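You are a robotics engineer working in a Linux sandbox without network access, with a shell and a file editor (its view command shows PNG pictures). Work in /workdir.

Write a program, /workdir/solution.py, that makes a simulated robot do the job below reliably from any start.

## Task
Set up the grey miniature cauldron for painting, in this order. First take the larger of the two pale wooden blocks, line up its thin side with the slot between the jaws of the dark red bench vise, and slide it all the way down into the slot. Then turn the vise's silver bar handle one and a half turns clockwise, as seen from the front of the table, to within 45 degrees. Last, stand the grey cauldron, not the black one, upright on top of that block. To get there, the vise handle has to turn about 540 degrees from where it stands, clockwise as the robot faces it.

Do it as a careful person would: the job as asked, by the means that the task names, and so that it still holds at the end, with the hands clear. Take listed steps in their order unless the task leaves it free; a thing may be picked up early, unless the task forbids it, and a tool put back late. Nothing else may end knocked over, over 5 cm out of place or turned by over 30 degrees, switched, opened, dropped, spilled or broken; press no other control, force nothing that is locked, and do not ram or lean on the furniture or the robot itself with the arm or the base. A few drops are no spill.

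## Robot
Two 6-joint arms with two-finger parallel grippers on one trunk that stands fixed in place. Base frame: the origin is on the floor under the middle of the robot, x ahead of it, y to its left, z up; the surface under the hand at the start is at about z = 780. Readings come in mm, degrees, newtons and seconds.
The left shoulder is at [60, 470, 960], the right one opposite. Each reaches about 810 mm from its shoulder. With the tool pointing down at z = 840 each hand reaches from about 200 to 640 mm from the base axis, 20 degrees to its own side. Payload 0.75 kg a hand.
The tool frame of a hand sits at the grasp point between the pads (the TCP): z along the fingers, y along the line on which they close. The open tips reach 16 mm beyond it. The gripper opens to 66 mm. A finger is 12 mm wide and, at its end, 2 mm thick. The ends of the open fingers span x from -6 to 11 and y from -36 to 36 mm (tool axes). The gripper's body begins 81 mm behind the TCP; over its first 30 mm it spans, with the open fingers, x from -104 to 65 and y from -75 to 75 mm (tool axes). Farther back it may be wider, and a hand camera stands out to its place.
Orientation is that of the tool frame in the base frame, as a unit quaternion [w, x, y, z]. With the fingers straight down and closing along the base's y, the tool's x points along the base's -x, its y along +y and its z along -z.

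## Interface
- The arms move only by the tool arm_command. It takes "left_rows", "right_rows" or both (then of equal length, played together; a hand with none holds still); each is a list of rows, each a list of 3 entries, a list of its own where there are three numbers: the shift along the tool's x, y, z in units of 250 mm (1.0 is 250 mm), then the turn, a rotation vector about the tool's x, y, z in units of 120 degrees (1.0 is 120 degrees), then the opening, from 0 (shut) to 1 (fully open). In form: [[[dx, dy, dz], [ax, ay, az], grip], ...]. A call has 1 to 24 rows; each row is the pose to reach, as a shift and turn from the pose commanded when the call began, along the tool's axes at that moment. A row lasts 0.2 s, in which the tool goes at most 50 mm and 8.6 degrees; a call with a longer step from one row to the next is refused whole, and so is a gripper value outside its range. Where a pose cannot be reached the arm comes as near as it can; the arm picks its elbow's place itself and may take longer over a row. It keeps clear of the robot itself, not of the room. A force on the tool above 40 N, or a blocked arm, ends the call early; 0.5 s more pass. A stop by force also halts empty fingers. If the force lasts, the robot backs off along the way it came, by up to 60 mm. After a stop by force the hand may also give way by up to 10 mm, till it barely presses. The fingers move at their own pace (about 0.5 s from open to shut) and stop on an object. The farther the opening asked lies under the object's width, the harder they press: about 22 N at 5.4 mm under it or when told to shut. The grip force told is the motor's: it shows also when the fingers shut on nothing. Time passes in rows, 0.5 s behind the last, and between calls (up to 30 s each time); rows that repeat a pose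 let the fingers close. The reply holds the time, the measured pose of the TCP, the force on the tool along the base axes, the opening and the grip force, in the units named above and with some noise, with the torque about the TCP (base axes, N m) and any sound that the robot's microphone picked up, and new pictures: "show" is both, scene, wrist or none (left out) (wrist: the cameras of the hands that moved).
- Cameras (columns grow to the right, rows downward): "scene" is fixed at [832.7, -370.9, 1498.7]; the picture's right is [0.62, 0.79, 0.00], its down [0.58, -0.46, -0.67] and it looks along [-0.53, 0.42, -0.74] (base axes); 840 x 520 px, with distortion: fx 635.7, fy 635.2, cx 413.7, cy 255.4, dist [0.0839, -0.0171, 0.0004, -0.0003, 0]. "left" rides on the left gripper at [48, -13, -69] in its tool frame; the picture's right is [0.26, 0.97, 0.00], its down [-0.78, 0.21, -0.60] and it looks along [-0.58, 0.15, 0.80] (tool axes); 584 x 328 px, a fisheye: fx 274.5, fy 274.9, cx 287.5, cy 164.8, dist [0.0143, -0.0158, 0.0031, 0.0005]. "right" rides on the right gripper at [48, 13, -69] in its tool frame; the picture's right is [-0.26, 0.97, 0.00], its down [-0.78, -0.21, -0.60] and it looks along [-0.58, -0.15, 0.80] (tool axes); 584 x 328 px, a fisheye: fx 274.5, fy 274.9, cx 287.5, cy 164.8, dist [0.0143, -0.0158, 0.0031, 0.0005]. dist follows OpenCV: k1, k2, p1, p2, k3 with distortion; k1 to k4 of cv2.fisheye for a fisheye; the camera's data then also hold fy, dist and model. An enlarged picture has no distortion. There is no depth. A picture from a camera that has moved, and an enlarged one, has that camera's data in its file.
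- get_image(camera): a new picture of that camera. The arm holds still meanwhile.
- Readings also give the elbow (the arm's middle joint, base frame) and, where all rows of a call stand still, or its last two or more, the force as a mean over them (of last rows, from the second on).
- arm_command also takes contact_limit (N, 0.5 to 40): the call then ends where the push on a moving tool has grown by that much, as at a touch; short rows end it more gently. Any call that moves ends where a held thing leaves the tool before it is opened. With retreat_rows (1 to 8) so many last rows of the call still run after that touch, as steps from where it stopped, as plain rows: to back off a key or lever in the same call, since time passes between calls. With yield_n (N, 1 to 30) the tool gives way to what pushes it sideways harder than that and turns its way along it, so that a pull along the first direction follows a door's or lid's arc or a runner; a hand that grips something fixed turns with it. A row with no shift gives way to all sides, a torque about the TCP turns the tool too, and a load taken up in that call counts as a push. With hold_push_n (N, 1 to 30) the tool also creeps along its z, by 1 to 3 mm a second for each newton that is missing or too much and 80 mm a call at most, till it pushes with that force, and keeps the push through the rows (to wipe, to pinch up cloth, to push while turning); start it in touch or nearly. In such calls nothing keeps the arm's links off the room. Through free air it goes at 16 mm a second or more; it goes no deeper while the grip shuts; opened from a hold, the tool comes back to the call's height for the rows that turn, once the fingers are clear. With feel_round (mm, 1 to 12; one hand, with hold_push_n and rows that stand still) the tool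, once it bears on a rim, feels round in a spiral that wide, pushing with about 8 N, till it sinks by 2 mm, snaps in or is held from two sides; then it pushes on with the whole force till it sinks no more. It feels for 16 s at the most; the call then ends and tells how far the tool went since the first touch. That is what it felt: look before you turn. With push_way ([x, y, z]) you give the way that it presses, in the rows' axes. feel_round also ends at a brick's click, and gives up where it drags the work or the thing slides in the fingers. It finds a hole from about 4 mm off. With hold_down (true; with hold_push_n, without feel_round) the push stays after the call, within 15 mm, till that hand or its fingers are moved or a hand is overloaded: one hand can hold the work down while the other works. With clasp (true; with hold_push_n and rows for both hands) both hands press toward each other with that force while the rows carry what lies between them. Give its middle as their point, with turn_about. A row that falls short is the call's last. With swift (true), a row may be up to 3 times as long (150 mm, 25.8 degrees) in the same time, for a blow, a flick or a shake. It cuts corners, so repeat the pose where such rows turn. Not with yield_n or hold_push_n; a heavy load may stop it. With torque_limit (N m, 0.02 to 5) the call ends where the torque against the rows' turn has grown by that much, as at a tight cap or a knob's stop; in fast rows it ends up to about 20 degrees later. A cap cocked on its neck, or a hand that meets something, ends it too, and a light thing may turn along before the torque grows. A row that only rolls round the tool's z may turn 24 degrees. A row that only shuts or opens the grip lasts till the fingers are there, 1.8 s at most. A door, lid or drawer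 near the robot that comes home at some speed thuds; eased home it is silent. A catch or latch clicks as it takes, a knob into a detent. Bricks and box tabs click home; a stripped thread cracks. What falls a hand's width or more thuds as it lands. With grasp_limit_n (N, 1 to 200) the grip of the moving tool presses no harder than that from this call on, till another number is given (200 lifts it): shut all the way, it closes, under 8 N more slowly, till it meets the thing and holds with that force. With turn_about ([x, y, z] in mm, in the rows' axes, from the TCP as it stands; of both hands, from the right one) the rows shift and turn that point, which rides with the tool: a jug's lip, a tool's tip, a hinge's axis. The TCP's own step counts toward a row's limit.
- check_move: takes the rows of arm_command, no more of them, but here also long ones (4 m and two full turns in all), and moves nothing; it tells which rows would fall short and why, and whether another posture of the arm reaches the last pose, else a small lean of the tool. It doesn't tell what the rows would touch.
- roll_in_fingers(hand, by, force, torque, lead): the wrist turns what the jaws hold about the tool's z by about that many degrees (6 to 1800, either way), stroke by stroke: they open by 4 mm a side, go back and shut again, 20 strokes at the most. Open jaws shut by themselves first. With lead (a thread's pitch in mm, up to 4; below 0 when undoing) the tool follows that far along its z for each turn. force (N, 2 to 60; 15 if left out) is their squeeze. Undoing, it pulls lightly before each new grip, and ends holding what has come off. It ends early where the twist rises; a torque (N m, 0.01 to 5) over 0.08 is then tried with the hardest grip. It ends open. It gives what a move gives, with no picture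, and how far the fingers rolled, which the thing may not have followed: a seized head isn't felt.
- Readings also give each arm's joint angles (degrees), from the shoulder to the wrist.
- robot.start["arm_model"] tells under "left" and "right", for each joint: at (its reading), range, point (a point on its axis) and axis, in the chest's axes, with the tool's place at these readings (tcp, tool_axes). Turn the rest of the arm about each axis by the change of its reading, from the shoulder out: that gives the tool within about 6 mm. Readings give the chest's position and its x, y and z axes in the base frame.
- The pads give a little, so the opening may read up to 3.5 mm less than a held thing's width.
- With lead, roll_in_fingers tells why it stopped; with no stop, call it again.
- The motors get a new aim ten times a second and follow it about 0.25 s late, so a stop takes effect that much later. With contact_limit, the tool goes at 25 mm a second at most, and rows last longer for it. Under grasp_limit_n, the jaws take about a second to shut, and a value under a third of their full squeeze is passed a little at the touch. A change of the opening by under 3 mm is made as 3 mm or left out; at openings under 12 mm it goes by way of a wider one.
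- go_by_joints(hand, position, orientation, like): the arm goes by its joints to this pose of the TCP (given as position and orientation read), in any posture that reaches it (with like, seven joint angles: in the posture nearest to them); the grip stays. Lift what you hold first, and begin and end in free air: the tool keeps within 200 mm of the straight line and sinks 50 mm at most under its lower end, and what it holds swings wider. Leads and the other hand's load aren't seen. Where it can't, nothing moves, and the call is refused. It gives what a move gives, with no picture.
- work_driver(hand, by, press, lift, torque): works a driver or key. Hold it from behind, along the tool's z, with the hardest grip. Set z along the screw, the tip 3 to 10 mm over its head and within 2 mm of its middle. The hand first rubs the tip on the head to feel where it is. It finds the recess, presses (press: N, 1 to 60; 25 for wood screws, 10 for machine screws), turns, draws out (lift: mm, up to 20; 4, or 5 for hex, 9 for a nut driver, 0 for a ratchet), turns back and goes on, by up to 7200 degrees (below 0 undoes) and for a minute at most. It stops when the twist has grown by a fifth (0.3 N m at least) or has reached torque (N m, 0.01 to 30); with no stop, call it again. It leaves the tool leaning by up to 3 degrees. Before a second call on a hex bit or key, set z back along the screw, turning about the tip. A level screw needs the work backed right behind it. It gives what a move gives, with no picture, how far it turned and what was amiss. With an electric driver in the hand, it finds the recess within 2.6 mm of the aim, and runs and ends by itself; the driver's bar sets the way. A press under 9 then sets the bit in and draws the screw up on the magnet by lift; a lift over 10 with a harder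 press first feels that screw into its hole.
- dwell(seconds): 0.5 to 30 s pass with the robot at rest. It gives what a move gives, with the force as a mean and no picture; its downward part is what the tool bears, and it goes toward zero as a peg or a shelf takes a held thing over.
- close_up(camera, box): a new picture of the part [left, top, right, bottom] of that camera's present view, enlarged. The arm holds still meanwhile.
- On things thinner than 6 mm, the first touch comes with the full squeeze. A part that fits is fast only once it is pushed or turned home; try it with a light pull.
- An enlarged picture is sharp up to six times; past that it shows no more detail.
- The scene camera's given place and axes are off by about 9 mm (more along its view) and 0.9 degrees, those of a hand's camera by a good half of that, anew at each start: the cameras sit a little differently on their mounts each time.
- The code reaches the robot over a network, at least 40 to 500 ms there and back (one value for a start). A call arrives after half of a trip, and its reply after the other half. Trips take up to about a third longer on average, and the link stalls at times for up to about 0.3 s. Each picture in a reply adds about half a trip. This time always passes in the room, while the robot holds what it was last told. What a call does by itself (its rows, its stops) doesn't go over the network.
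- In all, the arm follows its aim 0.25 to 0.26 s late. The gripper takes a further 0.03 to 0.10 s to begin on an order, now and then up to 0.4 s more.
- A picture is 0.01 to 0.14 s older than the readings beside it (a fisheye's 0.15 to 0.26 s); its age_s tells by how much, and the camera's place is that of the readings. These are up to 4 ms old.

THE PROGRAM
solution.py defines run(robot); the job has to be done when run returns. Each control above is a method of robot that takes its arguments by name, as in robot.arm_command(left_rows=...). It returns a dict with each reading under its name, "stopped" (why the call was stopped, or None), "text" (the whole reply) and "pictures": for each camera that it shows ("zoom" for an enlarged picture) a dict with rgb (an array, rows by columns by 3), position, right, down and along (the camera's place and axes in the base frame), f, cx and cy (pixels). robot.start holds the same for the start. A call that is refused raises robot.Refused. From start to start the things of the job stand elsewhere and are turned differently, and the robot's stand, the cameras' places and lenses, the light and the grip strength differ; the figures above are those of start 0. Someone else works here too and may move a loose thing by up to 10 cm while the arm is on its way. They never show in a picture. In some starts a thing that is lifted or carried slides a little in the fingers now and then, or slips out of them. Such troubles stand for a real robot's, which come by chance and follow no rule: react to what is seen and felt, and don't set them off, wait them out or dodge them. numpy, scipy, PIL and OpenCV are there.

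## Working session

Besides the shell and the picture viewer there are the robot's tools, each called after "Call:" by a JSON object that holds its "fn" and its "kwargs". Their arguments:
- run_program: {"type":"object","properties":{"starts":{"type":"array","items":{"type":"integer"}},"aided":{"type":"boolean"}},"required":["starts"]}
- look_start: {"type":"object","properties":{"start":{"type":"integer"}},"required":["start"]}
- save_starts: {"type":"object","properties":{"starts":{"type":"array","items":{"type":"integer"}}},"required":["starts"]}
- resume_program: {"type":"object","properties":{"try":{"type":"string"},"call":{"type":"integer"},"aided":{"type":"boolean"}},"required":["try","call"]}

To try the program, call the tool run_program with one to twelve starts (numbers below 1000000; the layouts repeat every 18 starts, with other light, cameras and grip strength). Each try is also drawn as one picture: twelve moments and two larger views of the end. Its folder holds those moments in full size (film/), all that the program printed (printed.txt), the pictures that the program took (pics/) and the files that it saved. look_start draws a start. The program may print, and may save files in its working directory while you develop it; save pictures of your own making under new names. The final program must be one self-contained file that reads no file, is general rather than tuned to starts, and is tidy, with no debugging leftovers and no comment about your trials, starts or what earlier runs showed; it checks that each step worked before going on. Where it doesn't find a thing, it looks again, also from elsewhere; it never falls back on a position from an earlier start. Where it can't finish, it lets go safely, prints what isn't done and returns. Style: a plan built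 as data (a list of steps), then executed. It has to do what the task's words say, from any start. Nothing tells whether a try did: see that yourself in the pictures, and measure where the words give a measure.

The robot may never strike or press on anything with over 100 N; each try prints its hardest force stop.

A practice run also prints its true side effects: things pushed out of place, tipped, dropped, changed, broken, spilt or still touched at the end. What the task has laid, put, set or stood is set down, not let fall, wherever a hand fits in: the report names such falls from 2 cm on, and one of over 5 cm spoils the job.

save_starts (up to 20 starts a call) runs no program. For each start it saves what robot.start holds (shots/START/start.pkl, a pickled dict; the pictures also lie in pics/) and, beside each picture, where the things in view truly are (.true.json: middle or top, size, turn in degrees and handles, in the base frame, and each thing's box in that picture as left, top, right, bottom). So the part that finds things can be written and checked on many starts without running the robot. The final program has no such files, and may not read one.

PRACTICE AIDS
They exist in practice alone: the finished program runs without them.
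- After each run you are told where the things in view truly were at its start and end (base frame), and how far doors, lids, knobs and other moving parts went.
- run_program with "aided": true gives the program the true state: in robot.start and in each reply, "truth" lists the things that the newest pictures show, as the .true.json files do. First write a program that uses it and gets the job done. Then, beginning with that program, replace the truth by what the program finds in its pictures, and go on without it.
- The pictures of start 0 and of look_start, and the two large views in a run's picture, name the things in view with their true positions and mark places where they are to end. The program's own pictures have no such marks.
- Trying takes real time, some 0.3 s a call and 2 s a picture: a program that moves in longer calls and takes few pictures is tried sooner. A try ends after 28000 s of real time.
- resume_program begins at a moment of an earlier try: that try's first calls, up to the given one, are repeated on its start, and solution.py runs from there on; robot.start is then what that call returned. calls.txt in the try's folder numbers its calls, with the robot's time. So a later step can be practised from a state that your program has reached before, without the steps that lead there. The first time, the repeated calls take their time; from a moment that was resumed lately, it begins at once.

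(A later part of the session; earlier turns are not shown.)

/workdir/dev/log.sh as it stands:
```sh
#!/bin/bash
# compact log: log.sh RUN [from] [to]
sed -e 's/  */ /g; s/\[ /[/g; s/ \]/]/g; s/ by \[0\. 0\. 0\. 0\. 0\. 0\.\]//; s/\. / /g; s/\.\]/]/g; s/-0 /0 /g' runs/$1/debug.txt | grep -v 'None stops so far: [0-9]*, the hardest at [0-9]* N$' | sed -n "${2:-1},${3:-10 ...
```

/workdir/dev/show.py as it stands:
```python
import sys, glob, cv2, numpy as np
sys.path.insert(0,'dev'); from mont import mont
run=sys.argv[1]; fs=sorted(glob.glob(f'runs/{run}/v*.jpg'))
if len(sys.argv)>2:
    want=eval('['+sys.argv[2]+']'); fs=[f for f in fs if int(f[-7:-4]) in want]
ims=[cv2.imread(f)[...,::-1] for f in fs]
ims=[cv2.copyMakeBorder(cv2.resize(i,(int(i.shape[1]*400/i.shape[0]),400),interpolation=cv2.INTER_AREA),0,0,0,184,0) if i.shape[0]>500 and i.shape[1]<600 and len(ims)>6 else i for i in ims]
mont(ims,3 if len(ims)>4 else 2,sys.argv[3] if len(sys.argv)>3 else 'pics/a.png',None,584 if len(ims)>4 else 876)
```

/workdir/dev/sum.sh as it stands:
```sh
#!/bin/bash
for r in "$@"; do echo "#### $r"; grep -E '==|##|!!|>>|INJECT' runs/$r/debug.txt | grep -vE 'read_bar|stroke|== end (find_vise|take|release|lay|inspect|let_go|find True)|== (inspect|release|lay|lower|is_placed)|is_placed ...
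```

```bash
cd /workdir; ls; ls src; ls runs | tail -30; dev/sum.sh 026_start67; dev/log.sh 026_start67 | tail -80
```

```text
build.sh
dev
pics
runs
shots
solution.py
src
start0
tmp
00_geom.py
10_shapes.py
20_vision.py
30_arm.py
40_world.py
50_moves.py
60_loads.py
65_finder.py
70_job.py
024_start103346
024_start1301
024_start214462
024_start2417
024_start325579
024_start3533
024_start4649
024_start5765
024_start6881
024_start7998
024_start81114
024_start92230
025_start214462
025_start2417
025_start45
025_start46
025_start47
025_start49
026_start60
026_start61
026_start62
026_start63
026_start64
026_start65
026_start66
026_start67
026_start68
026_start69
026_start70
026_start71
#### 026_start67
== find block call 18
== take block call 23
== end lower True [-0.1 -0.2 -1.2 0. 0.2 -0.1]
== find cauldron call 55
== find cauldron call 95
== take cauldron call 100
== end lower True [-0.6 -1. -0.1 -0.4 -0.6 -0.6]
>> Setback: the check after "stand the grey cauldron on the block" has failed.
== let_go call 137
== find cauldron call 146
== take cauldron call 157
== end lower True [-0.8 -2.5 0.4 0.2 -0.2 -1. ]
>> Done. The handle has turned 531 degrees.
>> END 395.7 calls 199 cpu 166.0
 pic 65 right call 156 t 323.4
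 vise 0.48 by [-0.1 -0.1 0.3 0 0 0] at [632.4 126.3 781.4] 0.3
 pic 66 left call 157 t 323.4
 cauldron 0.45 by [-0.5 -0.2 -0.1 0.6 -0.3 0.3] at [-10.3 2.1 89.7] [25.5 -10.7 -143.1]
 cauldron 0.63 by [0.6 0.3 -0.5 -0.3 0.2 -0.6] at [-10.4 1.7 89.5] [25.6 -10.3 -143.4]
== end is_placed False [-8.3 1.6 -3.8 3 -21 -25.8]
== take cauldron call 157
 move l 34 to [609.8 179.3 927] off [-2 1.2 2.8] q [13 41 78 82 53 -132] F [-0.9, -1.2, 4.9] gap 66.0 
 move l 1 to [609.8 179.3 927] off [1.7 -0.3 3.4] q [13 41 77 83 53 -132] F [-15.8, 5.7, 3.5] gap 66.0 
 move l 1 to [609.8 179.3 927] off [0.9 -0.3 -0.7] q [13 41 77 83 53 -132] F [4.8, -0.6, 4.6] gap 66.0 
 pic 67 left call 162 t 341.8
 vise 0.72 by [-0.7 -1 0 -0.1 0 -0.1] at [632.5 126.2 781.4] 0.3
 cauldron 0.49 by [4.1 -1 0.8 0.6 -0.5 -1.5] at [-14 1 89.3] [25.6 -10.8 -145]
 move l 4 to [613.6 150.3 913.4] off [-0.2 0.9 0.6] q [16 45 72 82 52 -130] F [-20.8, 6.3, 4.0] gap 66.0 
 pic 68 left call 164 t 344.3
 vise 0.74 by [0.1 0.5 -0.1 0 0 0.1] at [632.4 126.1 781.4] 0.3
 cauldron 0.45 by [-0.1 0.4 -0.2 -0.8 0.7 2.8] at [-13.8 0.4 89.2] [25.6 -10.1 -142.1]
 move l 4 to [616.8 137.8 906.8] off [-0.7 0.6 -4.1] q [18 46 73 86 48 -131] F [5.1, -0.6, 4.8] gap 66.0 
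 move l 1 to [616.8 137.8 906.8] off [-0.5 0.4 -3.3] q [18 46 73 86 48 -132] F [3.7, 0.0, -7.9] gap 66.0 
 move l 1 to [616.8 137.8 906.8] off [0.7 -0.1 0.2] q [18 46 72 85 48 -131] F [1.5, 0.4, -8.1] gap 66.0 
 grip l 0 -> 47.1 22.0 F [-1.5, -0.1, -1.6]
 move l 3 to [617.2 137.1 929.3] off [-0.1 -0.8 -0.3] q [18 44 72 83 49 -127] F [-2.3, 0.3, -8.8] gap 47.1 
 pic 69 left call 170 t 352.6
 cauldron 0.44 by [-2.7 -3.2 1.7 1.5 -1.2 0.3] at [-14.3 2.7 111.1] [24.8 -12.3 -142.2]
 vise 0.00 at [632.5 126 781.3] 0.3
== end take None 
== lay cauldron call 170
 move l 6 to [637 130.8 937.6] off [-0.6 -0.3 -1.2] q [21 41 70 69 34 -83] F [0.0, 2.2, -7.8] gap 47.1 
 pic 70 left call 172 t 356.0
 cauldron 0.43 by [-0.2 -0.4 0.3 -1.1 0 0] at [-2.9 -1.3 119.1] [-1.2 1 -119.6]
 vise 0.00 at [632.5 126 781.3] 0.3
 pic 71 right call 173 t 356.0
 vise 0.51 by [-0.1 -0.2 -0.7 -0.1 0 0] at [632.5 126 781.3] 0.3
 block 0.62 by [0.2 0 0 0 0.1 -0.1] at [1.3 0.4 49.3] [0.6 -0.1 0.5]
 cauldron 0.22 at [-2.9 -1.2 119.2] [-1.2 1 -119.6]
 spin cauldron [0 0 -168] None
 cauldron 0.31 by [-0.4 -0.1 -1.2 -0.1 -0.1 0.7] at [-3 -1.6 118] [0.9 0.9 73.1]
== lower cauldron call 173
 move l 4 to [643.9 129.8 927.9] off [-0.3 0.5 2.2] q [18 49 57 67 49 -88] F [-25.9, 7.6, 1.2] gap 47.1 
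 pic 72 left call 175 t 360.5
 cauldron 0.49 by [0 -0.1 -0.3 0.6 -0.2 -0.1] at [4.4 -0.5 108.6] [1.1 -0.2 60]
 vise 0.00 at [632.5 125.9 781.3] 0.3
 pic 73 right call 176 t 360.5
 vise 0.49 by [0 0.1 -0.1 0 0 0] at [632.5 125.9 781.2] 0.3
 block 0.50 by [0.1 0 -0.1 0 0 -0.1] at [1.4 0.4 49.3] [0.5 -0.2 0.4]
 cauldron 0.25 at [4.4 -0.5 108.7] [1.1 -0.2 60]
 ease 5 [-0.3 -0.7 15.4] -> [0.5 -0.8 4.6] in 5 F [1.6, -0.1, 3.2]
 pic 74 left call 182 t 367.4
 cauldron 0.50 by [0 0 0.1 0.2 0 0.1] at [5.2 -1.6 98.2] [1.2 -0.3 59.8]
 vise 0.00 at [632.5 125.9 781.2] 0.3
 pic 75 right call 183 t 367.4
 vise 0.48 by [0.1 0 0.1 0 0 0] at [632.5 125.9 781.2] 0.3
 block 0.38 by [0 -0.1 -0.1 0 0 0] at [1.4 0.4 49.3] [0.5 -0.2 0.4]
 cauldron 0.29 by [0.7 -0.2 0.4 -0.1 -0.5 -0.2] at [5.7 -1.1 98.6] [1.3 -0.8 59.5]
 ease 1 [1 -1.3 5.4] -> [-0.7 -1.5 -0.7] in 6 F [-14.8, 4.6, 3.8]
 pic 76 left call 190 t 375.9
 cauldron 0.48 by [0.1 0.1 0.1 -0.2 0.5 0.1] at [3.8 -2.4 93.2] [0.6 -0.4 59.4]
 vise 0.88 by [0.1 0 0 0 0 0] at [632.5 125.9 781.2] 0.3
 pic 77 right call 191 t 375.9
 vise 0.48 by [-0.2 0.1 0.1 0 0 -0] at [632.5 125.9 781.2] 0.3
 block 0.32 by [0.1 0 0 0 0 0] at [1.4 0.4 49.2] [0.5 -0.2 0.5]
 cauldron 0.32 by [0.1 -0.1 0.5 -0.2 0.4 0] at [3.9 -2.3 93.6] [0.2 -0.2 59.5]
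== end lower True [-0.8 -2.5 0.4 0.2 -0.2 -1]
== release cauldron call 191
 grip l 61.1 -> 60.9 0.0 F [-7.5, 2.6, 3.5]
 move l 5 to [642.3 128.4 963.6] off [0.5 1.1 -1.3] q [18 47 55 63 52 -82] F [-2.8, -0.1, -8.8] gap 60.9 
== end release None 
== end lay None 
 move l 14 to [549.7 101.4 974.3] off [-0.4 -1.2 1.5] q [41 43 44 -13 74 44] F [-24.0, 21.7, -8.5] gap 66.0 
 pic 78 left call 195 t 385.5
 vise 0.65 by [2 0 1.7 0 -0.3 -0.1] at [632.5 125.8 781.2] 0.3
 pic 79 right call 196 t 385.5
 vise 0.48 by [-0.1 0.1 0.1 0 0 0] at [632.5 125.8 781.2] 0.3
 pic 80 left call 197 t 385.5
 cauldron 0.47 by [-0.4 -0.3 -0.7 0.3 1.1 -0.7] at [3.9 -2.8 92.9] [-0.1 0.9 58.8]
 cauldron 0.64 by [-1.1 -0.2 -0.6 -0.2 -0.4 -0.4] at [3.6 -3.5 92.8] [-0.2 0.6 58.6]
 move l 12 to [346.4 301.8 1010.3] off [0.7 1.1 6.7] q [30 -8 108 1 74 31] F [12.4, -8.8, 1.8] gap 66.0 
 move r 15 to [349.1 -317.8 1010.1] off [-1.1 -0.5 1.9] q [31 -8 108 -5 76 29] F [8.4, 6.3, 0.6] gap 66.0 
>> Done The handle has turned 531 degrees.
>> END 395.7 calls 199 cpu 166.0
```

```bash
cd /workdir; dev/log.sh 026_start67 | grep -n "== " | head -60; dev/log.sh 026_start67 | awk '/== lower cauldron/{f=1} f{print} /== let_go/{if(f) c++; if(c>0) exit}' | head -90
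```

```text
23:== inspect cauldron call 15
31:== end inspect True 
32:== find block call 18
41:== inspect block call 20
47:== end inspect True 
48:== end find True 
49:== is_placed block call 23
50:== end is_placed False [-220.6 30.4 -30.6 -0.1 0 -0.2]
51:== take block call 23
66:== end take None 
67:== lay block call 31
76:== lower block call 35
112:== end lower True [-0.1 -0.2 -1.2 0 0.2 -0.1]
113:== release block call 49
116:== end release None 
117:== end lay None 
126:== find cauldron call 55
133:== inspect cauldron call 58
141:== end inspect True 
142:== end find True 
143:== stroke call 61
147:== read_bar call 64
153:== end read_bar True 50
154:== end stroke None 
155:== stroke call 66
159:== read_bar call 70
165:== end read_bar True 169
166:== end stroke None 
167:== stroke call 72
171:== read_bar call 75
177:== end read_bar True 239
178:== end stroke None 
179:== stroke call 77
183:== read_bar call 81
189:== end read_bar True 362
190:== end stroke None 
191:== stroke call 83
196:== read_bar call 87
202:== end read_bar True 419
203:== end stroke None 
204:== stroke call 89
208:== read_bar call 93
214:== end read_bar True 531
215:== end stroke None 
216:== find cauldron call 95
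222:== inspect cauldron call 97
230:== end inspect True 
231:== end find True 
232:== is_placed cauldron call 100
233:== end is_placed False [-218.5 -89.7 -69.6 -0.1 -0.1 -3.3]
234:== take cauldron call 100
251:== end take None 
252:== lay cauldron call 110
264:== lower cauldron call 114
289:== end lower True [-0.6 -1 -0.1 -0.4 -0.6 -0.6]
290:== release cauldron call 131
293:== end release None 
294:== end lay None 
304:== let_go call 137
307:== end let_go None 
== lower cauldron call 114
 move l 3 to [638.6 128.4 927.5] off [-3 -1.8 0.8] q [23 46 56 41 47 -58] F [-23.8, 8.9, 0.2] gap 49.2 
 pic 48 left call 116 t 231.8
 cauldron 0.58 by [-0.1 0.2 -0.2 0.1 -0.1 0.2] at [0.9 -2.8 107.4] [0.1 0.8 60.9]
 vise 0.91 by [-1.6 -0.7 -0.4 -0.2 0.4 0.2] at [632.4 126.3 781.6] 0.3
 pic 49 right call 117 t 231.8
 vise 0.50 by [0 0 -0.1 0 0 -0] at [632.4 126.3 781.6] 0.3
 block 0.56 by [0.1 0 -0.1 -0.1 0 -0.3] at [1.2 0.4 49.4] [0.6 -0.1 0.6]
 cauldron 0.45 by [-0.8 0 1 0 0.3 0.1] at [1.3 -3.1 108.9] [-0.1 0.6 60.6]
 ease 5 [-3.2 -3.3 15.5] -> [-0.3 0.3 4.2] in 9 F [4.1, -0.8, 5.4]
 pic 50 left call 127 t 242.9
 cauldron 0.58 by [0.1 0 -0.1 0 0 -0] at [4.2 -0.1 97.5] [-0.5 -0.1 60.6]
 vise 0.81 by [-0.1 0.4 -0.2 0 0.1 0.2] at [632.4 126.4 781.6] 0.3
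 pic 51 right call 128 t 242.9
 vise 0.48 by [-0.2 0.2 0.1 0 0 0] at [632.3 126.4 781.5] 0.3
 block 0.37 by [-0.1 0 -0.1 0 0 0] at [1.2 0.4 49.3] [0.6 -0.2 0.6]
 cauldron 0.47 by [0.1 0.2 -0.2 0 0 -0.2] at [4 -0.4 97.6] [-0.6 -0.1 60.3]
 ease 1 [-0.6 -0.6 4.3] -> [-0.1 0 -0.2] in 1 F [-0.1, -0.2, 4.5]
 pic 52 left call 130 t 245.6
 cauldron 0.57 by [-0.1 0 0.1 0 0 0] at [3.9 -0.8 93.3] [-0.5 -0.2 60.3]
 vise 0.63 by [-0.1 0 0 0 0 0] at [632.4 126.4 781.6] 0.3
 pic 53 right call 131 t 245.6
 vise 0.47 by [0 0 0 0 0 0] at [632.4 126.4 781.6] 0.3
 block 0.26 at [1.2 0.4 49.3] [0.6 -0.2 0.6]
 cauldron 0.45 by [0.1 0 -0.1 0.1 0.1 -0.3] at [4 -0.8 93.2] [-0.5 -0.1 60]
== end lower True [-0.6 -1 -0.1 -0.4 -0.6 -0.6]
== release cauldron call 131
 grip l 63.2 -> 63.0 0.0 F [-4.5, 2.6, 3.5]
 move l 5 to [621.3 160.4 945.4] off [-1.7 -0.4 -5.1] q [20 39 67 45 45 -65] F [23.8, -10.5, -3.7] gap 63.0 
== end release None 
== end lay None 
 move l 11 to [527.3 107.5 947.3] off [-0.7 1 3.1] q [46 31 74 -33 51 64] F [-15.2, 16.4, -2.6] gap 66.0 
 pic 54 left call 135 t 254.0
 vise 0.50 by [0.1 0 0.5 0 0 0] at [632.4 126.4 781.5] 0.3
 pic 55 right call 136 t 254.0
 vise 0.40 by [0.1 0 0.2 0 0 -0] at [632.4 126.4 781.6] 0.3
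 pic 56 left call 137 t 254.0
 cauldron 0.19 at [4 -0.8 93.2] [-0.5 -0.1 60]
 cauldron 0.21 at [4 -0.8 93.2] [-0.5 -0.1 60]
>> Setback: the check after "stand the grey cauldron on the block" has failed.
== let_go call 137
```

```bash
cd /workdir; cat src/70_job.py
```

```text
# ---------------------------------------------------------------- the job

class Job(Finder):
    def __init__(self, robot):
        super().__init__(robot)
        self.turned, self.pushed, self.bar = 0.0, 0.0, None
        self.origins, self.placed = {}, set()

    def goals(self, name):
        """The poses in which a thing may end: the block on the slot's floor, the cauldron on the block."""
        seat = raised(self.world.pose('vise'), SLOT_FLOOR)
        if name == 'cauldron':
            block = min((self.world.pose('block') @ S for S in BLOCK_TURNS),
                        key=lambda T: np.linalg.norm(change(seat, T)[3:]))
            seat = pose(apply(block, Z * BLOCK_HALF[2]), Z * yaw_of(block))
        return [seat @ goal for goal in LOADS[name].goals]

    def nearest_goal(self, name):
        return min(self.goals(name), key=lambda goal: np.linalg.norm(change(goal, self.world.pose(name))[3:]))

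    def miss(self, name):
        """A thing's shift and turn from the goal that it is turned most like, in the vise's axes."""
        T, goal = self.world.pose(name), self.nearest_goal(name)
        return (np.array([T[:3, 3] - goal[:3, 3], turn_of(T @ inv(goal))]) @ self.world.pose('vise')[:3, :3]).ravel()

    def best_goal(self, name, goals, grasp, joints):
        """The cost of the best goal for a thing held by this grasp, coming from this posture, and that goal."""
        load, hand, options = LOADS[name], self.worker, []
        for goal in goals:
            poses, cost = [goal @ grasp, raised(goal, load.heights[0]) @ grasp], np.inf
            if poses[0][2, 2] < 0:
                cost = self.cost(hand, poses, np.mean(load.gaps), (name,))
            if np.isfinite(cost):
                cost += np.abs(hand.chain.posture(poses[0]) - joints).max() / 40
            options.append((cost, goal))
        return min(options, key=lambda option: option[0])

    def best_grasp(self, name, goals, grasps):
        """The grasp that is best for taking a thing where it lies and for bringing it to a goal, or None."""
        hand, best = self.worker, (np.inf, None)
        for rank, grasp in enumerate(grasps):
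            T, cost = self.world.pose(name) @ grasp, 2 * rank / len(grasps)
            cost += self.cost(hand, [T, T @ pose(-45 * Z)], Hand.WIDEST) if T[2, 2] < 0 else np.inf
            if cost < best[0]:
                cost += self.best_goal(name, goals, grasp, hand.chain.posture(T))[0]
                best = min(best, (cost, grasp), key=lambda option: option[0])
        return best[1]

    def take(self, name, grasp):
        hand, world = self.worker, self.world
        if grasp is None:
            self.misses[name].append(world.within(name, 'vise')[:3, 3])
            raise Trouble('there is no room to take hold of the %s' % name)
        hand.opening = 1.0
        self.travel(hand, world.pose(name) @ grasp @ pose(-45 * Z))
        for back, step in ((14, 8), (0, 4)):
            world.loosen(name, (3, 3, 0, 0, 0, 3))
            if not self.look(hand, 'vise', name):
                self.misses[name].append(world.within(name, 'vise')[:3, 3])
                raise Trouble('the %s is no longer where it was' % name)
            if not self.move(hand, [world.pose(name) @ grasp @ pose(-back * Z)], step):
                raise Trouble('the fingers have met something')
        self.settle(hand, world.pose(name) @ grasp, 1.5)
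        hand.open_to(0)
        least, most = LOADS[name].gaps
        if not least <= hand.gap <= most:
            raise Trouble('the fingers have not got a good hold of the %s' % name)
        self.origins[name] = world.within(name, 'vise')
        world.hand_over(name, hand.side, (3, 2, 3, 3, 5, 3))
        self.move(hand, [raised(world.pose(hand.side), 20)])
        if not self.sees_held(name):
            raise Trouble('the %s is not to be seen in the fingers' % name)

    def sees_held(self, name):
        """Measure the held thing in the fingers, in which it may have slid."""
        view, seen = self.picture(self.worker), False
        for slide in (1, 3):
            if not seen:
                self.world.loosen(name, slide * np.array([2, .5, 2, 1, 4, 1]))
                seen = self.sees(view, name)
        self.sees(view, 'vise')
        return seen

    def examine(self, name, first=False):
        """Measure the held thing and its seat with both cameras."""
        seen = self.sees_held(name)
        view = self.side_view()
        if name == 'cauldron':
            if not self.sees(view, 'block') and first:
                self.placed.clear()
                raise Trouble('the block is not to be seen in the slot')
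            if first:
                self.sees(view, name)
                self.world.spin(view, name, POT_MARKS, Z, grid((0, 180), range(-27, 30, 3)).sum(1), UNDERSIDE)
        if not (self.sees(view, name) or seen):
            raise Trouble('the %s is not to be seen in the fingers' % name)

    def tool_for(self, name, goal):
        return goal @ self.world.within(self.worker.side, name)

    def ease(self, name, height):
        """Inch the held thing to the middle of its seat and down to this height over it."""
        hand, world = self.worker, self.world
        lever = np.radians(np.cross(Z, world.pose(name)[:3, 3] - hand.chain.points[0])) @ world.pose('vise')[:3, 0]
        spare = self.miss(name)[2] - height + 8
        for _ in range(14):
            off = self.miss(name)
            if abs(off[0]) > .6 * LOADS[name].slack[0]:
                hand.inch(swing=np.clip(-off[0] / lever, -.25, .25))
            elif off[2] > height and spare > 0:
                sink = min(off[2] - height + 1.5, 4)
                spare -= sink
                hand.inch(sink=sink)
            else:
                return

    def lower(self, name):
        """Bring the held thing down in stages, looking after each. False if it strays or doesn't get there."""
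        load = LOADS[name]
        for height in load.heights[1:]:
            self.move(self.worker, [self.tool_for(name, raised(self.nearest_goal(name), height))], 4)
            self.examine(name)
            if self.miss(name)[2] > height + 7:
                return False
        for height in (5, 1, 1, 1, 1):
            self.ease(name, height)
            self.examine(name)
            off = self.miss(name)
            if off[2] > height + 4 or abs(off[1]) > load.slack[1] or np.abs(off[3:]).max() > 5:
                return False
            if off[2] < 1.5 and abs(off[0]) <= load.slack[0]:
                return True
        return False

    def lay(self, name):
        hand, top = self.worker, LOADS[name].heights[0]
        for attempt in range(4):
            cost, goal = self.best_goal(name, self.goals(name), self.world.within(hand.side, name), hand.joints)
            if not np.isfinite(cost):
                break
            if attempt:
                self.move(hand, [raised(self.world.pose(hand.side), top - self.miss(name)[2])], free=False)
            self.travel(hand, self.tool_for(name, raised(goal, top)), 5)
            self.watch()
            self.examine(name, first=True)
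            if self.lower(name):
                return self.release(name)
        raise Trouble('the %s does not get to its place' % name)

    def release(self, name):
        self.world.hand_over(name, 'vise', (1, 1, 1, 1, 1, 2))
        self.worker.open_to(self.worker.gap + 14)
        self.back_off(self.worker, 50)

    def set_down(self, name, T):
        self.travel(self.worker, self.tool_for(name, raised(T, 20)))
        self.move(self.worker, [self.tool_for(name, raised(T, -2))], 4, free=False)
        self.release(name)

    def park(self, name):
        """Put a thing where one of the loose things has first stood, as far as can be from the rest."""
        load, hand, world = LOADS[name], self.worker, self.world
        rest = np.array([HUB] + [world.within(other, 'vise')[:3, 3] for other in LOADS if other != name])
        home = max(self.homes.values(), key=lambda spot: np.linalg.norm(rest - spot, axis=1).min())
        goals = [world.pose('vise') @ pose(home) @ T for T in load.parked]
        self.take(name, self.best_grasp(name, goals, load.steep + load.grasps))
        self.set_down(name, self.best_goal(name, goals, world.within(hand.side, name), hand.joints)[1])

    def fetch(self, name):
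        """Find a thing and bring it to its goal; if it lies too awkwardly for that, by way of a free place."""
        for _ in range(2):
            if not self.find(name):
                raise Trouble('the %s is not to be seen' % name)
            if self.is_placed(name):
                return
            grasp = self.best_grasp(name, self.goals(name), LOADS[name].grasps)
            if grasp is not None:
                self.take(name, grasp)
                return self.lay(name)
            self.park(name)

    def is_placed(self, name):
        """Whether the two cameras, with the hand out of the way, have found the thing at its goal."""
        if name not in self.placed and self.knows(name) and np.linalg.norm(self.miss(name)[:3]) < 25:
            self.face(self.worker, self.world.pose(name)[:3, 3], 215)
            self.watch()
            self.world.loosen(name, (2, 2, 1.5, 4, 4, 3))
            self.look(self.worker, 'vise')
            views = self.side_view(), self.picture(self.worker, self.world.pose(name)[:3, 3], 110)
            quality = max(self.world.measure(view, name) for view in views)
            if quality >= SURE_MATCH and np.all(np.abs(self.miss(name)[:5]) < (7, 13, 3, 6, 6)):
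                self.placed.add(name)
        return name in self.placed

    def sees_bar(self, stand):
        hand, world = self.worker, self.world
        hand.opening = 1.0
        self.travel(hand, world.pose('vise') @ stand, 8)
        view = self.picture(hand)
        world.put('handle', pose(HUB), 'jaw', (.7, .2, .2, 1, .2, .2))
        if not self.sees(view, 'vise'):
            return False
        world.spin(view, 'handle', HANDLE, X, range(0, 180, 3))
        return self.sees(view, 'handle')

    def read_bar(self):
        """Read the bar from in front and count on how far it has turned. False if it isn't to be seen.

        The bar looks the same after half a turn; of those angles, the one within the last push counts.
        """
        if self.worker is None or not any(self.sees_bar(stand) for stand in BAR_STANDS):
            return False
        before, self.bar = self.bar, turn_of(self.world.within('handle', 'jaw'))[0] + 90
        if before is not None:
            self.turned += self.pushed / 2 + wrap(self.bar - before - self.pushed / 2, 180)
        self.pushed = 0.0
        self.world.places['jaw'] = 'vise', pose(X * JAW_TRAVEL * self.turned)
        return True

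    def stroke(self):
        """Push one end of the bar round with the shut fingers, and read it anew. The jaw may shift the block."""
        hand, world = self.worker, self.world
        way = math.copysign(1, TURN - self.turned)
        begin = wrap(way * self.bar - 42, 180) + 42
        push = min(STROKE[-1, 0] - begin, 125, abs(TURN - self.turned))
        arc = [world.pose('jaw') @ pushing(a, way) for a in np.linspace(begin - 32, begin + push, int(push / 12) + 4)]
        hand.opening = 0.0
        self.travel(hand, arc[0] @ pose(-35 * Z), 3)
        self.pushed = way * push
        world.loosen('block', (1, .2, 0, 0, 0, .7))
        done = self.move(hand, arc + arc[-1:] * 2, 7, free=False)
        self.move(hand, [world.pose(hand.side) @ pose(-35 * Z)], 10, free=False)
        world.put('handle', pose(HUB, X * (way * (begin + push) - 90)), 'jaw', np.zeros(6))
        if not self.read_bar():
            raise Trouble('the handle is not to be seen')
        if not done:
            raise Trouble('the hand has been stopped at the handle')

    def turn_handle(self):
        """Move the cauldron if it is in the way of the strokes, then stroke until the count is full."""
        arc = [self.world.pose('jaw') @ pushing(angle, 1) for angle in STROKE[:, 0]]
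        if self.find('cauldron') and self.clearance(self.worker, arc, 0.0, ('vise', 'jaw', 'handle', 'block')) < 4:
            self.park('cauldron')
        for _ in range(14):
            if not self.is_turned():
                self.stroke()

    def is_turned(self):
        return abs(self.turned - TURN) <= TURN_SLACK

    def clear_hands(self):
        for hand in sorted(self.hands.values(), key=lambda hand: hand is not self.worker):
            self.retire(hand)

    def hands_are_clear(self):
        return all(np.linalg.norm(self.world.within(side, 'vise')[:3, 3]) > 300 for side in self.hands)

    def let_go(self):
        """Set down whatever is held, where it was taken from, and draw the open hand back."""
        hand = self.worker
        if hand is None:
            return
        hand.note(self.robot.dwell(seconds=1))
        self.has_dropped(hand)
        for name in self.world.held_by(hand.side):
            return self.set_down(name, self.world.pose('vise') @ self.origins[name])
        hand.open_to(Hand.WIDEST)
        self.back_off(hand)


# ---------------------------------------------------------------- the plan

class Step(NamedTuple):
    words: str
    do: Callable
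    is_done: Callable
    things: tuple = ()


PLAN = [Step('find the vise and its handle', Job.find_vise, Job.read_bar),
        Step('find the grey cauldron', Job.find, Job.knows, ('cauldron',)),
        Step('slide the block down into the slot', Job.fetch, Job.is_placed, ('block',)),
        Step('turn the handle one and a half turns clockwise', Job.turn_handle, Job.is_turned),
        Step('stand the grey cauldron on the block', Job.fetch, Job.is_placed, ('cauldron',)),
        Step('take the hands clear', Job.clear_hands, Job.hands_are_clear)]
MOST_SETBACKS, MOST_REPEATS = 9, 4


def execute(job, plan, done):
    """Do each step that its check finds undone, and check it again before going on."""
    for step in plan:
        done.discard(step)
        if not step.is_done(job, *step.things):
            step.do(job, *step.things)
            if not step.is_done(job, *step.things):
                raise Trouble('the check after "%s" has failed' % step.words)
        done.add(step)


def run(robot):
    """Work through the plan. After a setback, let go and check the steps again from the top."""
    faults = Trouble, robot.Refused, np.linalg.LinAlgError
    job, done, setbacks = Job(robot), set(), []
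    while len(setbacks) < MOST_SETBACKS and all(setbacks.count(words) < MOST_REPEATS for words in setbacks):
        try:
            if setbacks:
                job.let_go()
            execute(job, PLAN, done)
            print('Done. The handle has turned %.0f degrees.' % job.turned)
            return
        except faults as fault:
            setbacks.append(str(fault))
            print('Setback: %s.' % fault)
    for wind_down in (job.let_go, job.clear_hands):
        with contextlib.suppress(*faults):
            wind_down()
    print('Not done: %s.' % '; '.join(step.words for step in PLAN if step not in done))
```

```bash
cd /workdir; dev/log.sh 026_start67 | sed -n 232,345p; python3 dev/show.py 026_start67 "52,53,55,56"
```

```text
== is_placed cauldron call 100
== end is_placed False [-218.5 -89.7 -69.6 -0.1 -0.1 -3.3]
== take cauldron call 100
 move l 21 to [436.8 61.4 876.6] off [1.3 0.9 -1.4] q [32 44 70 52 71 -108] F [-19.4, 11.2, 1.7] gap 66.0 
 pic 43 left call 102 t 208.1
 vise 0.00 at [632.3 126.4 781.8] 0.3
 cauldron 0.58 by [-2.1 -0.7 -0.1 0.2 0 -0.2] at [-222.8 -90.5 23.9] [0 0.1 -1.5]
 move l 4 to [423.9 41.7 854.4] off [-1.7 0.6 -4.7] q [35 47 71 53 68 -108] F [-6.8, 6.7, 6.2] gap 66.0 
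 pic 44 left call 104 t 210.5
 vise 0.00 at [632.4 126.2 781.6] 0.3
 cauldron 0.54 by [-0.1 0.2 0 0 0.1 0.5] at [-222.8 -90.3 23.9] [0 0.1 -1.1]
 move l 3 to [418.9 33.5 844.3] off [2.8 -1.1 2.1] q [35 47 70 54 66 -108] F [-16.3, 13.2, 4.3] gap 66.0 
 move l 1 to [418.9 33.5 844.3] off [0 0.2 -1.7] q [35 47 71 54 66 -108] F [19.4, -13.6, -6.3] gap 66.0 
 move l 1 to [418.9 33.5 844.3] off [-0.1 0.5 -0.7] q [35 47 71 54 66 -108] F [19.1, -13.5, -7.8] gap 66.0 
 grip l 0 -> 49.2 22.0 F [18.9, -13.4, -1.2]
 move l 3 to [418.2 33.8 864.8] off [-0.6 0.1 1.7] q [35 45 71 53 67 -106] F [11.1, -7.1, -8.0] gap 49.2 
 pic 45 left call 110 t 217.9
 cauldron 0.56 by [0.1 1.1 0.3 0.3 0.6 0.2] at [-224.6 -89.7 46.3] [0 0.4 -1.2]
 vise 0.00 at [632.4 126.2 781.6] 0.3
== end take None 
== lay cauldron call 110
 move l 15 to [637.9 129.5 939.2] off [1.5 0.5 -2.2] q [23 45 57 38 44 -52] F [-24.2, 9.5, 0.5] gap 49.2 
 move r 15 to [553.6 -27.4 910.6] off [-1.9 -1.1 -2.8] q [37 46 54 22 48 -43] F [-21.2, -14.4, -0.7] gap 66.0 
 pic 46 left call 113 t 228.0
 cauldron 0.58 by [0.1 0 0.4 -0.3 0.3 0] at [5.9 0.3 118.4] [0.2 0.5 61.6]
 vise 0.00 at [632.4 126.2 781.6] 0.3
 pic 47 right call 114 t 228.0
 vise 0.51 by [0 0 -0.1 0 0 0] at [632.4 126.2 781.6] 0.3
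 block 0.58 by [0.9 -0.1 -0.1 -0.2 -0.1 -0.9] at [1.1 0.4 49.4] [0.7 -0.1 0.8]
 cauldron 0.25 at [5.9 0.3 118.4] [0.2 0.5 61.6]
 spin cauldron [0 0 3] None
 cauldron 0.27 by [0.9 -0.3 -1.1 0 0.1 1] at [6.6 0.9 117.3] [0.2 0.6 65.6]
== lower cauldron call 114
 move l 3 to [638.6 128.4 927.5] off [-3 -1.8 0.8] q [23 46 56 41 47 -58] F [-23.8, 8.9, 0.2] gap 49.2 
 pic 48 left call 116 t 231.8
 cauldron 0.58 by [-0.1 0.2 -0.2 0.1 -0.1 0.2] at [0.9 -2.8 107.4] [0.1 0.8 60.9]
 vise 0.91 by [-1.6 -0.7 -0.4 -0.2 0.4 0.2] at [632.4 126.3 781.6] 0.3
 pic 49 right call 117 t 231.8
 vise 0.50 by [0 0 -0.1 0 0 -0] at [632.4 126.3 781.6] 0.3
 block 0.56 by [0.1 0 -0.1 -0.1 0 -0.3] at [1.2 0.4 49.4] [0.6 -0.1 0.6]
 cauldron 0.45 by [-0.8 0 1 0 0.3 0.1] at [1.3 -3.1 108.9] [-0.1 0.6 60.6]
 ease 5 [-3.2 -3.3 15.5] -> [-0.3 0.3 4.2] in 9 F [4.1, -0.8, 5.4]
 pic 50 left call 127 t 242.9
 cauldron 0.58 by [0.1 0 -0.1 0 0 -0] at [4.2 -0.1 97.5] [-0.5 -0.1 60.6]
 vise 0.81 by [-0.1 0.4 -0.2 0 0.1 0.2] at [632.4 126.4 781.6] 0.3
 pic 51 right call 128 t 242.9
 vise 0.48 by [-0.2 0.2 0.1 0 0 0] at [632.3 126.4 781.5] 0.3
 block 0.37 by [-0.1 0 -0.1 0 0 0] at [1.2 0.4 49.3] [0.6 -0.2 0.6]
 cauldron 0.47 by [0.1 0.2 -0.2 0 0 -0.2] at [4 -0.4 97.6] [-0.6 -0.1 60.3]
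 ease 1 [-0.6 -0.6 4.3] -> [-0.1 0 -0.2] in 1 F [-0.1, -0.2, 4.5]
 pic 52 left call 130 t 245.6
 cauldron 0.57 by [-0.1 0 0.1 0 0 0] at [3.9 -0.8 93.3] [-0.5 -0.2 60.3]
 vise 0.63 by [-0.1 0 0 0 0 0] at [632.4 126.4 781.6] 0.3
 pic 53 right call 131 t 245.6
 vise 0.47 by [0 0 0 0 0 0] at [632.4 126.4 781.6] 0.3
 block 0.26 at [1.2 0.4 49.3] [0.6 -0.2 0.6]
 cauldron 0.45 by [0.1 0 -0.1 0.1 0.1 -0.3] at [4 -0.8 93.2] [-0.5 -0.1 60]
== end lower True [-0.6 -1 -0.1 -0.4 -0.6 -0.6]
== release cauldron call 131
 grip l 63.2 -> 63.0 0.0 F [-4.5, 2.6, 3.5]
 move l 5 to [621.3 160.4 945.4] off [-1.7 -0.4 -5.1] q [20 39 67 45 45 -65] F [23.8, -10.5, -3.7] gap 63.0 
== end release None 
== end lay None 
 move l 11 to [527.3 107.5 947.3] off [-0.7 1 3.1] q [46 31 74 -33 51 64] F [-15.2, 16.4, -2.6] gap 66.0 
 pic 54 left call 135 t 254.0
 vise 0.50 by [0.1 0 0.5 0 0 0] at [632.4 126.4 781.5] 0.3
 pic 55 right call 136 t 254.0
 vise 0.40 by [0.1 0 0.2 0 0 -0] at [632.4 126.4 781.6] 0.3
 pic 56 left call 137 t 254.0
 cauldron 0.19 at [4 -0.8 93.2] [-0.5 -0.1 60]
 cauldron 0.21 at [4 -0.8 93.2] [-0.5 -0.1 60]
>> Setback: the check after "stand the grey cauldron on the block" has failed.
== let_go call 137
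 grip l 66.0 -> 66.0 0.0 F [-7.0, 8.1, -0.4]
 move l 5 to [497.4 107.3 985] off [-0.9 0.3 -4.1] q [49 26 77 -33 54 65] F [15.0, -16.7, -0.6] gap 66.0 
== end let_go None 
 move l 7 to [459.5 129 857] off [-1.3 -2.1 -1.9] q [52 29 99 -55 38 96] F [1.7, -3.4, 5.8] gap 66.0 
 pic 57 left call 142 t 263.9
 vise 0.45 by [-0.2 0.1 -0.9 0.1 0.1 -0.1] at [632.5 126.3 781.6] 0.3
 spin handle [171 0 0] None
 handle 0.56 by [0.3 -0.1 0.1 0 0 0] at [-118.5 0 44] [171 0 0]
 move l 5 to [527.6 107.8 947] off [-1.4 -0.1 -0.7] q [46 31 74 -33 50 64] F [-15.5, 16.1, -3.0] gap 66.0 
 pic 58 left call 144 t 267.3
 vise 0.50 by [-0.1 -0.9 0.5 -0.2 0 0] at [632.5 126.3 781.5] 0.3
 pic 59 right call 145 t 267.3
 vise 0.46 by [-0.2 0 -0.1 0 0 0] at [632.5 126.3 781.6] 0.3
 pic 60 left call 146 t 267.3
 cauldron 0.19 at [4 -0.8 93.2] [-0.5 -0.1 60]
 cauldron 0.23 at [4 -0.8 93.2] [-0.5 -0.1 60]
== find cauldron call 146
 move r 15 to [349 -318.1 1009.9] off [1.6 1.4 1.7] q [31 -8 108 -5 76 28] F [11.7, 8.2, 1.1] gap 66.0 
 move l 3 to [518.2 98.2 931.8] off [-0.6 -0.6 -0.5] q [44 38 61 -15 63 50] F [-19.7, 17.5, -4.2] gap 66.0 
 pic 61 left call 149 t 275.5
 vise 0.51 by [-0.8 -0.7 -0.4 -0.1 0.2 -0.1] at [632.5 126.3 781.5] 0.3
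 cauldron 0.36 by [8.1 -6.5 0.3 0 0 1.1] at [142.1 27.7 24.1] [0 0 1.1] trial
 cauldron 0.38 by [-0.9 -2.1 -0.8 1.6 -0.5 -0.1] at [128.3 20.4 30.2] [-59.3 83.5 51.6] trial
 cauldron 0.37 by [-1.3 2.2 -0.4 -0.8 0.7 1.7] at [117.5 43.9 27.9] [27.6 61.4 -40.5] trial
 cauldron 0.40 by [0 -1.2 0.8 1.5 0.9 1.3] at [137.6 29.7 29.2] [116.7 35 -99.3] trial
 cauldron 0.51 by [-1.5 -0.2 -4.4 2.5 1.3 -0.7] at [-20.1 1.5 96.9] [1.3 99.2 -2.7] trial
 cauldron 0.37 by [0.4 -1.1 -2.2 0.5 1.2 0.3] at [135.8 49.3 29.1] [-40.7 92.9 34.9] trial
== inspect cauldron call 149
 move l 2 to [526 105.6 978.4] off [-2.8 -0.1 -4.3] q [43 36 56 -14 70 46] F [-2.7, 1.4, -8.8] gap 66.0 
 pic 62 left call 151 t 307.2
 vise 0.68 by [0.6 0.1 0.6 0 -0.1 -0] at [632.5 126.3 781.4] 0.3
 pic 63 left call 152 t 307.2
 cauldron 0.69 by [-2.7 -1.1 -5.5 -2.9 0.5 -1.5] at [-10.6 1.7 89.8] [-30.2 -1.4 164.5] trial
 spin cauldron [0 0 48] None
 cauldron 0.67 by [0 0 0 -0.1 0 -0.4] at [-10.6 1.7 89.7] [25.6 -9.8 -143.3]
== end inspect True 
== end find True 
== is_placed cauldron call 152
 move l 3 to [512.8 110.2 944] off [3.8 -0.8 -0.6] q [47 30 77 -34 50 66] F [16.0, -18.3, -1.2] gap 66.0 
 move r 15 to [553.4 -27.1 910.6] off [-4 1.8 -7.4] q [37 47 55 23 47 -43] F [-19.9, -13.4, 0.0] gap 66.0 
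 pic 64 left call 155 t 323.4
```

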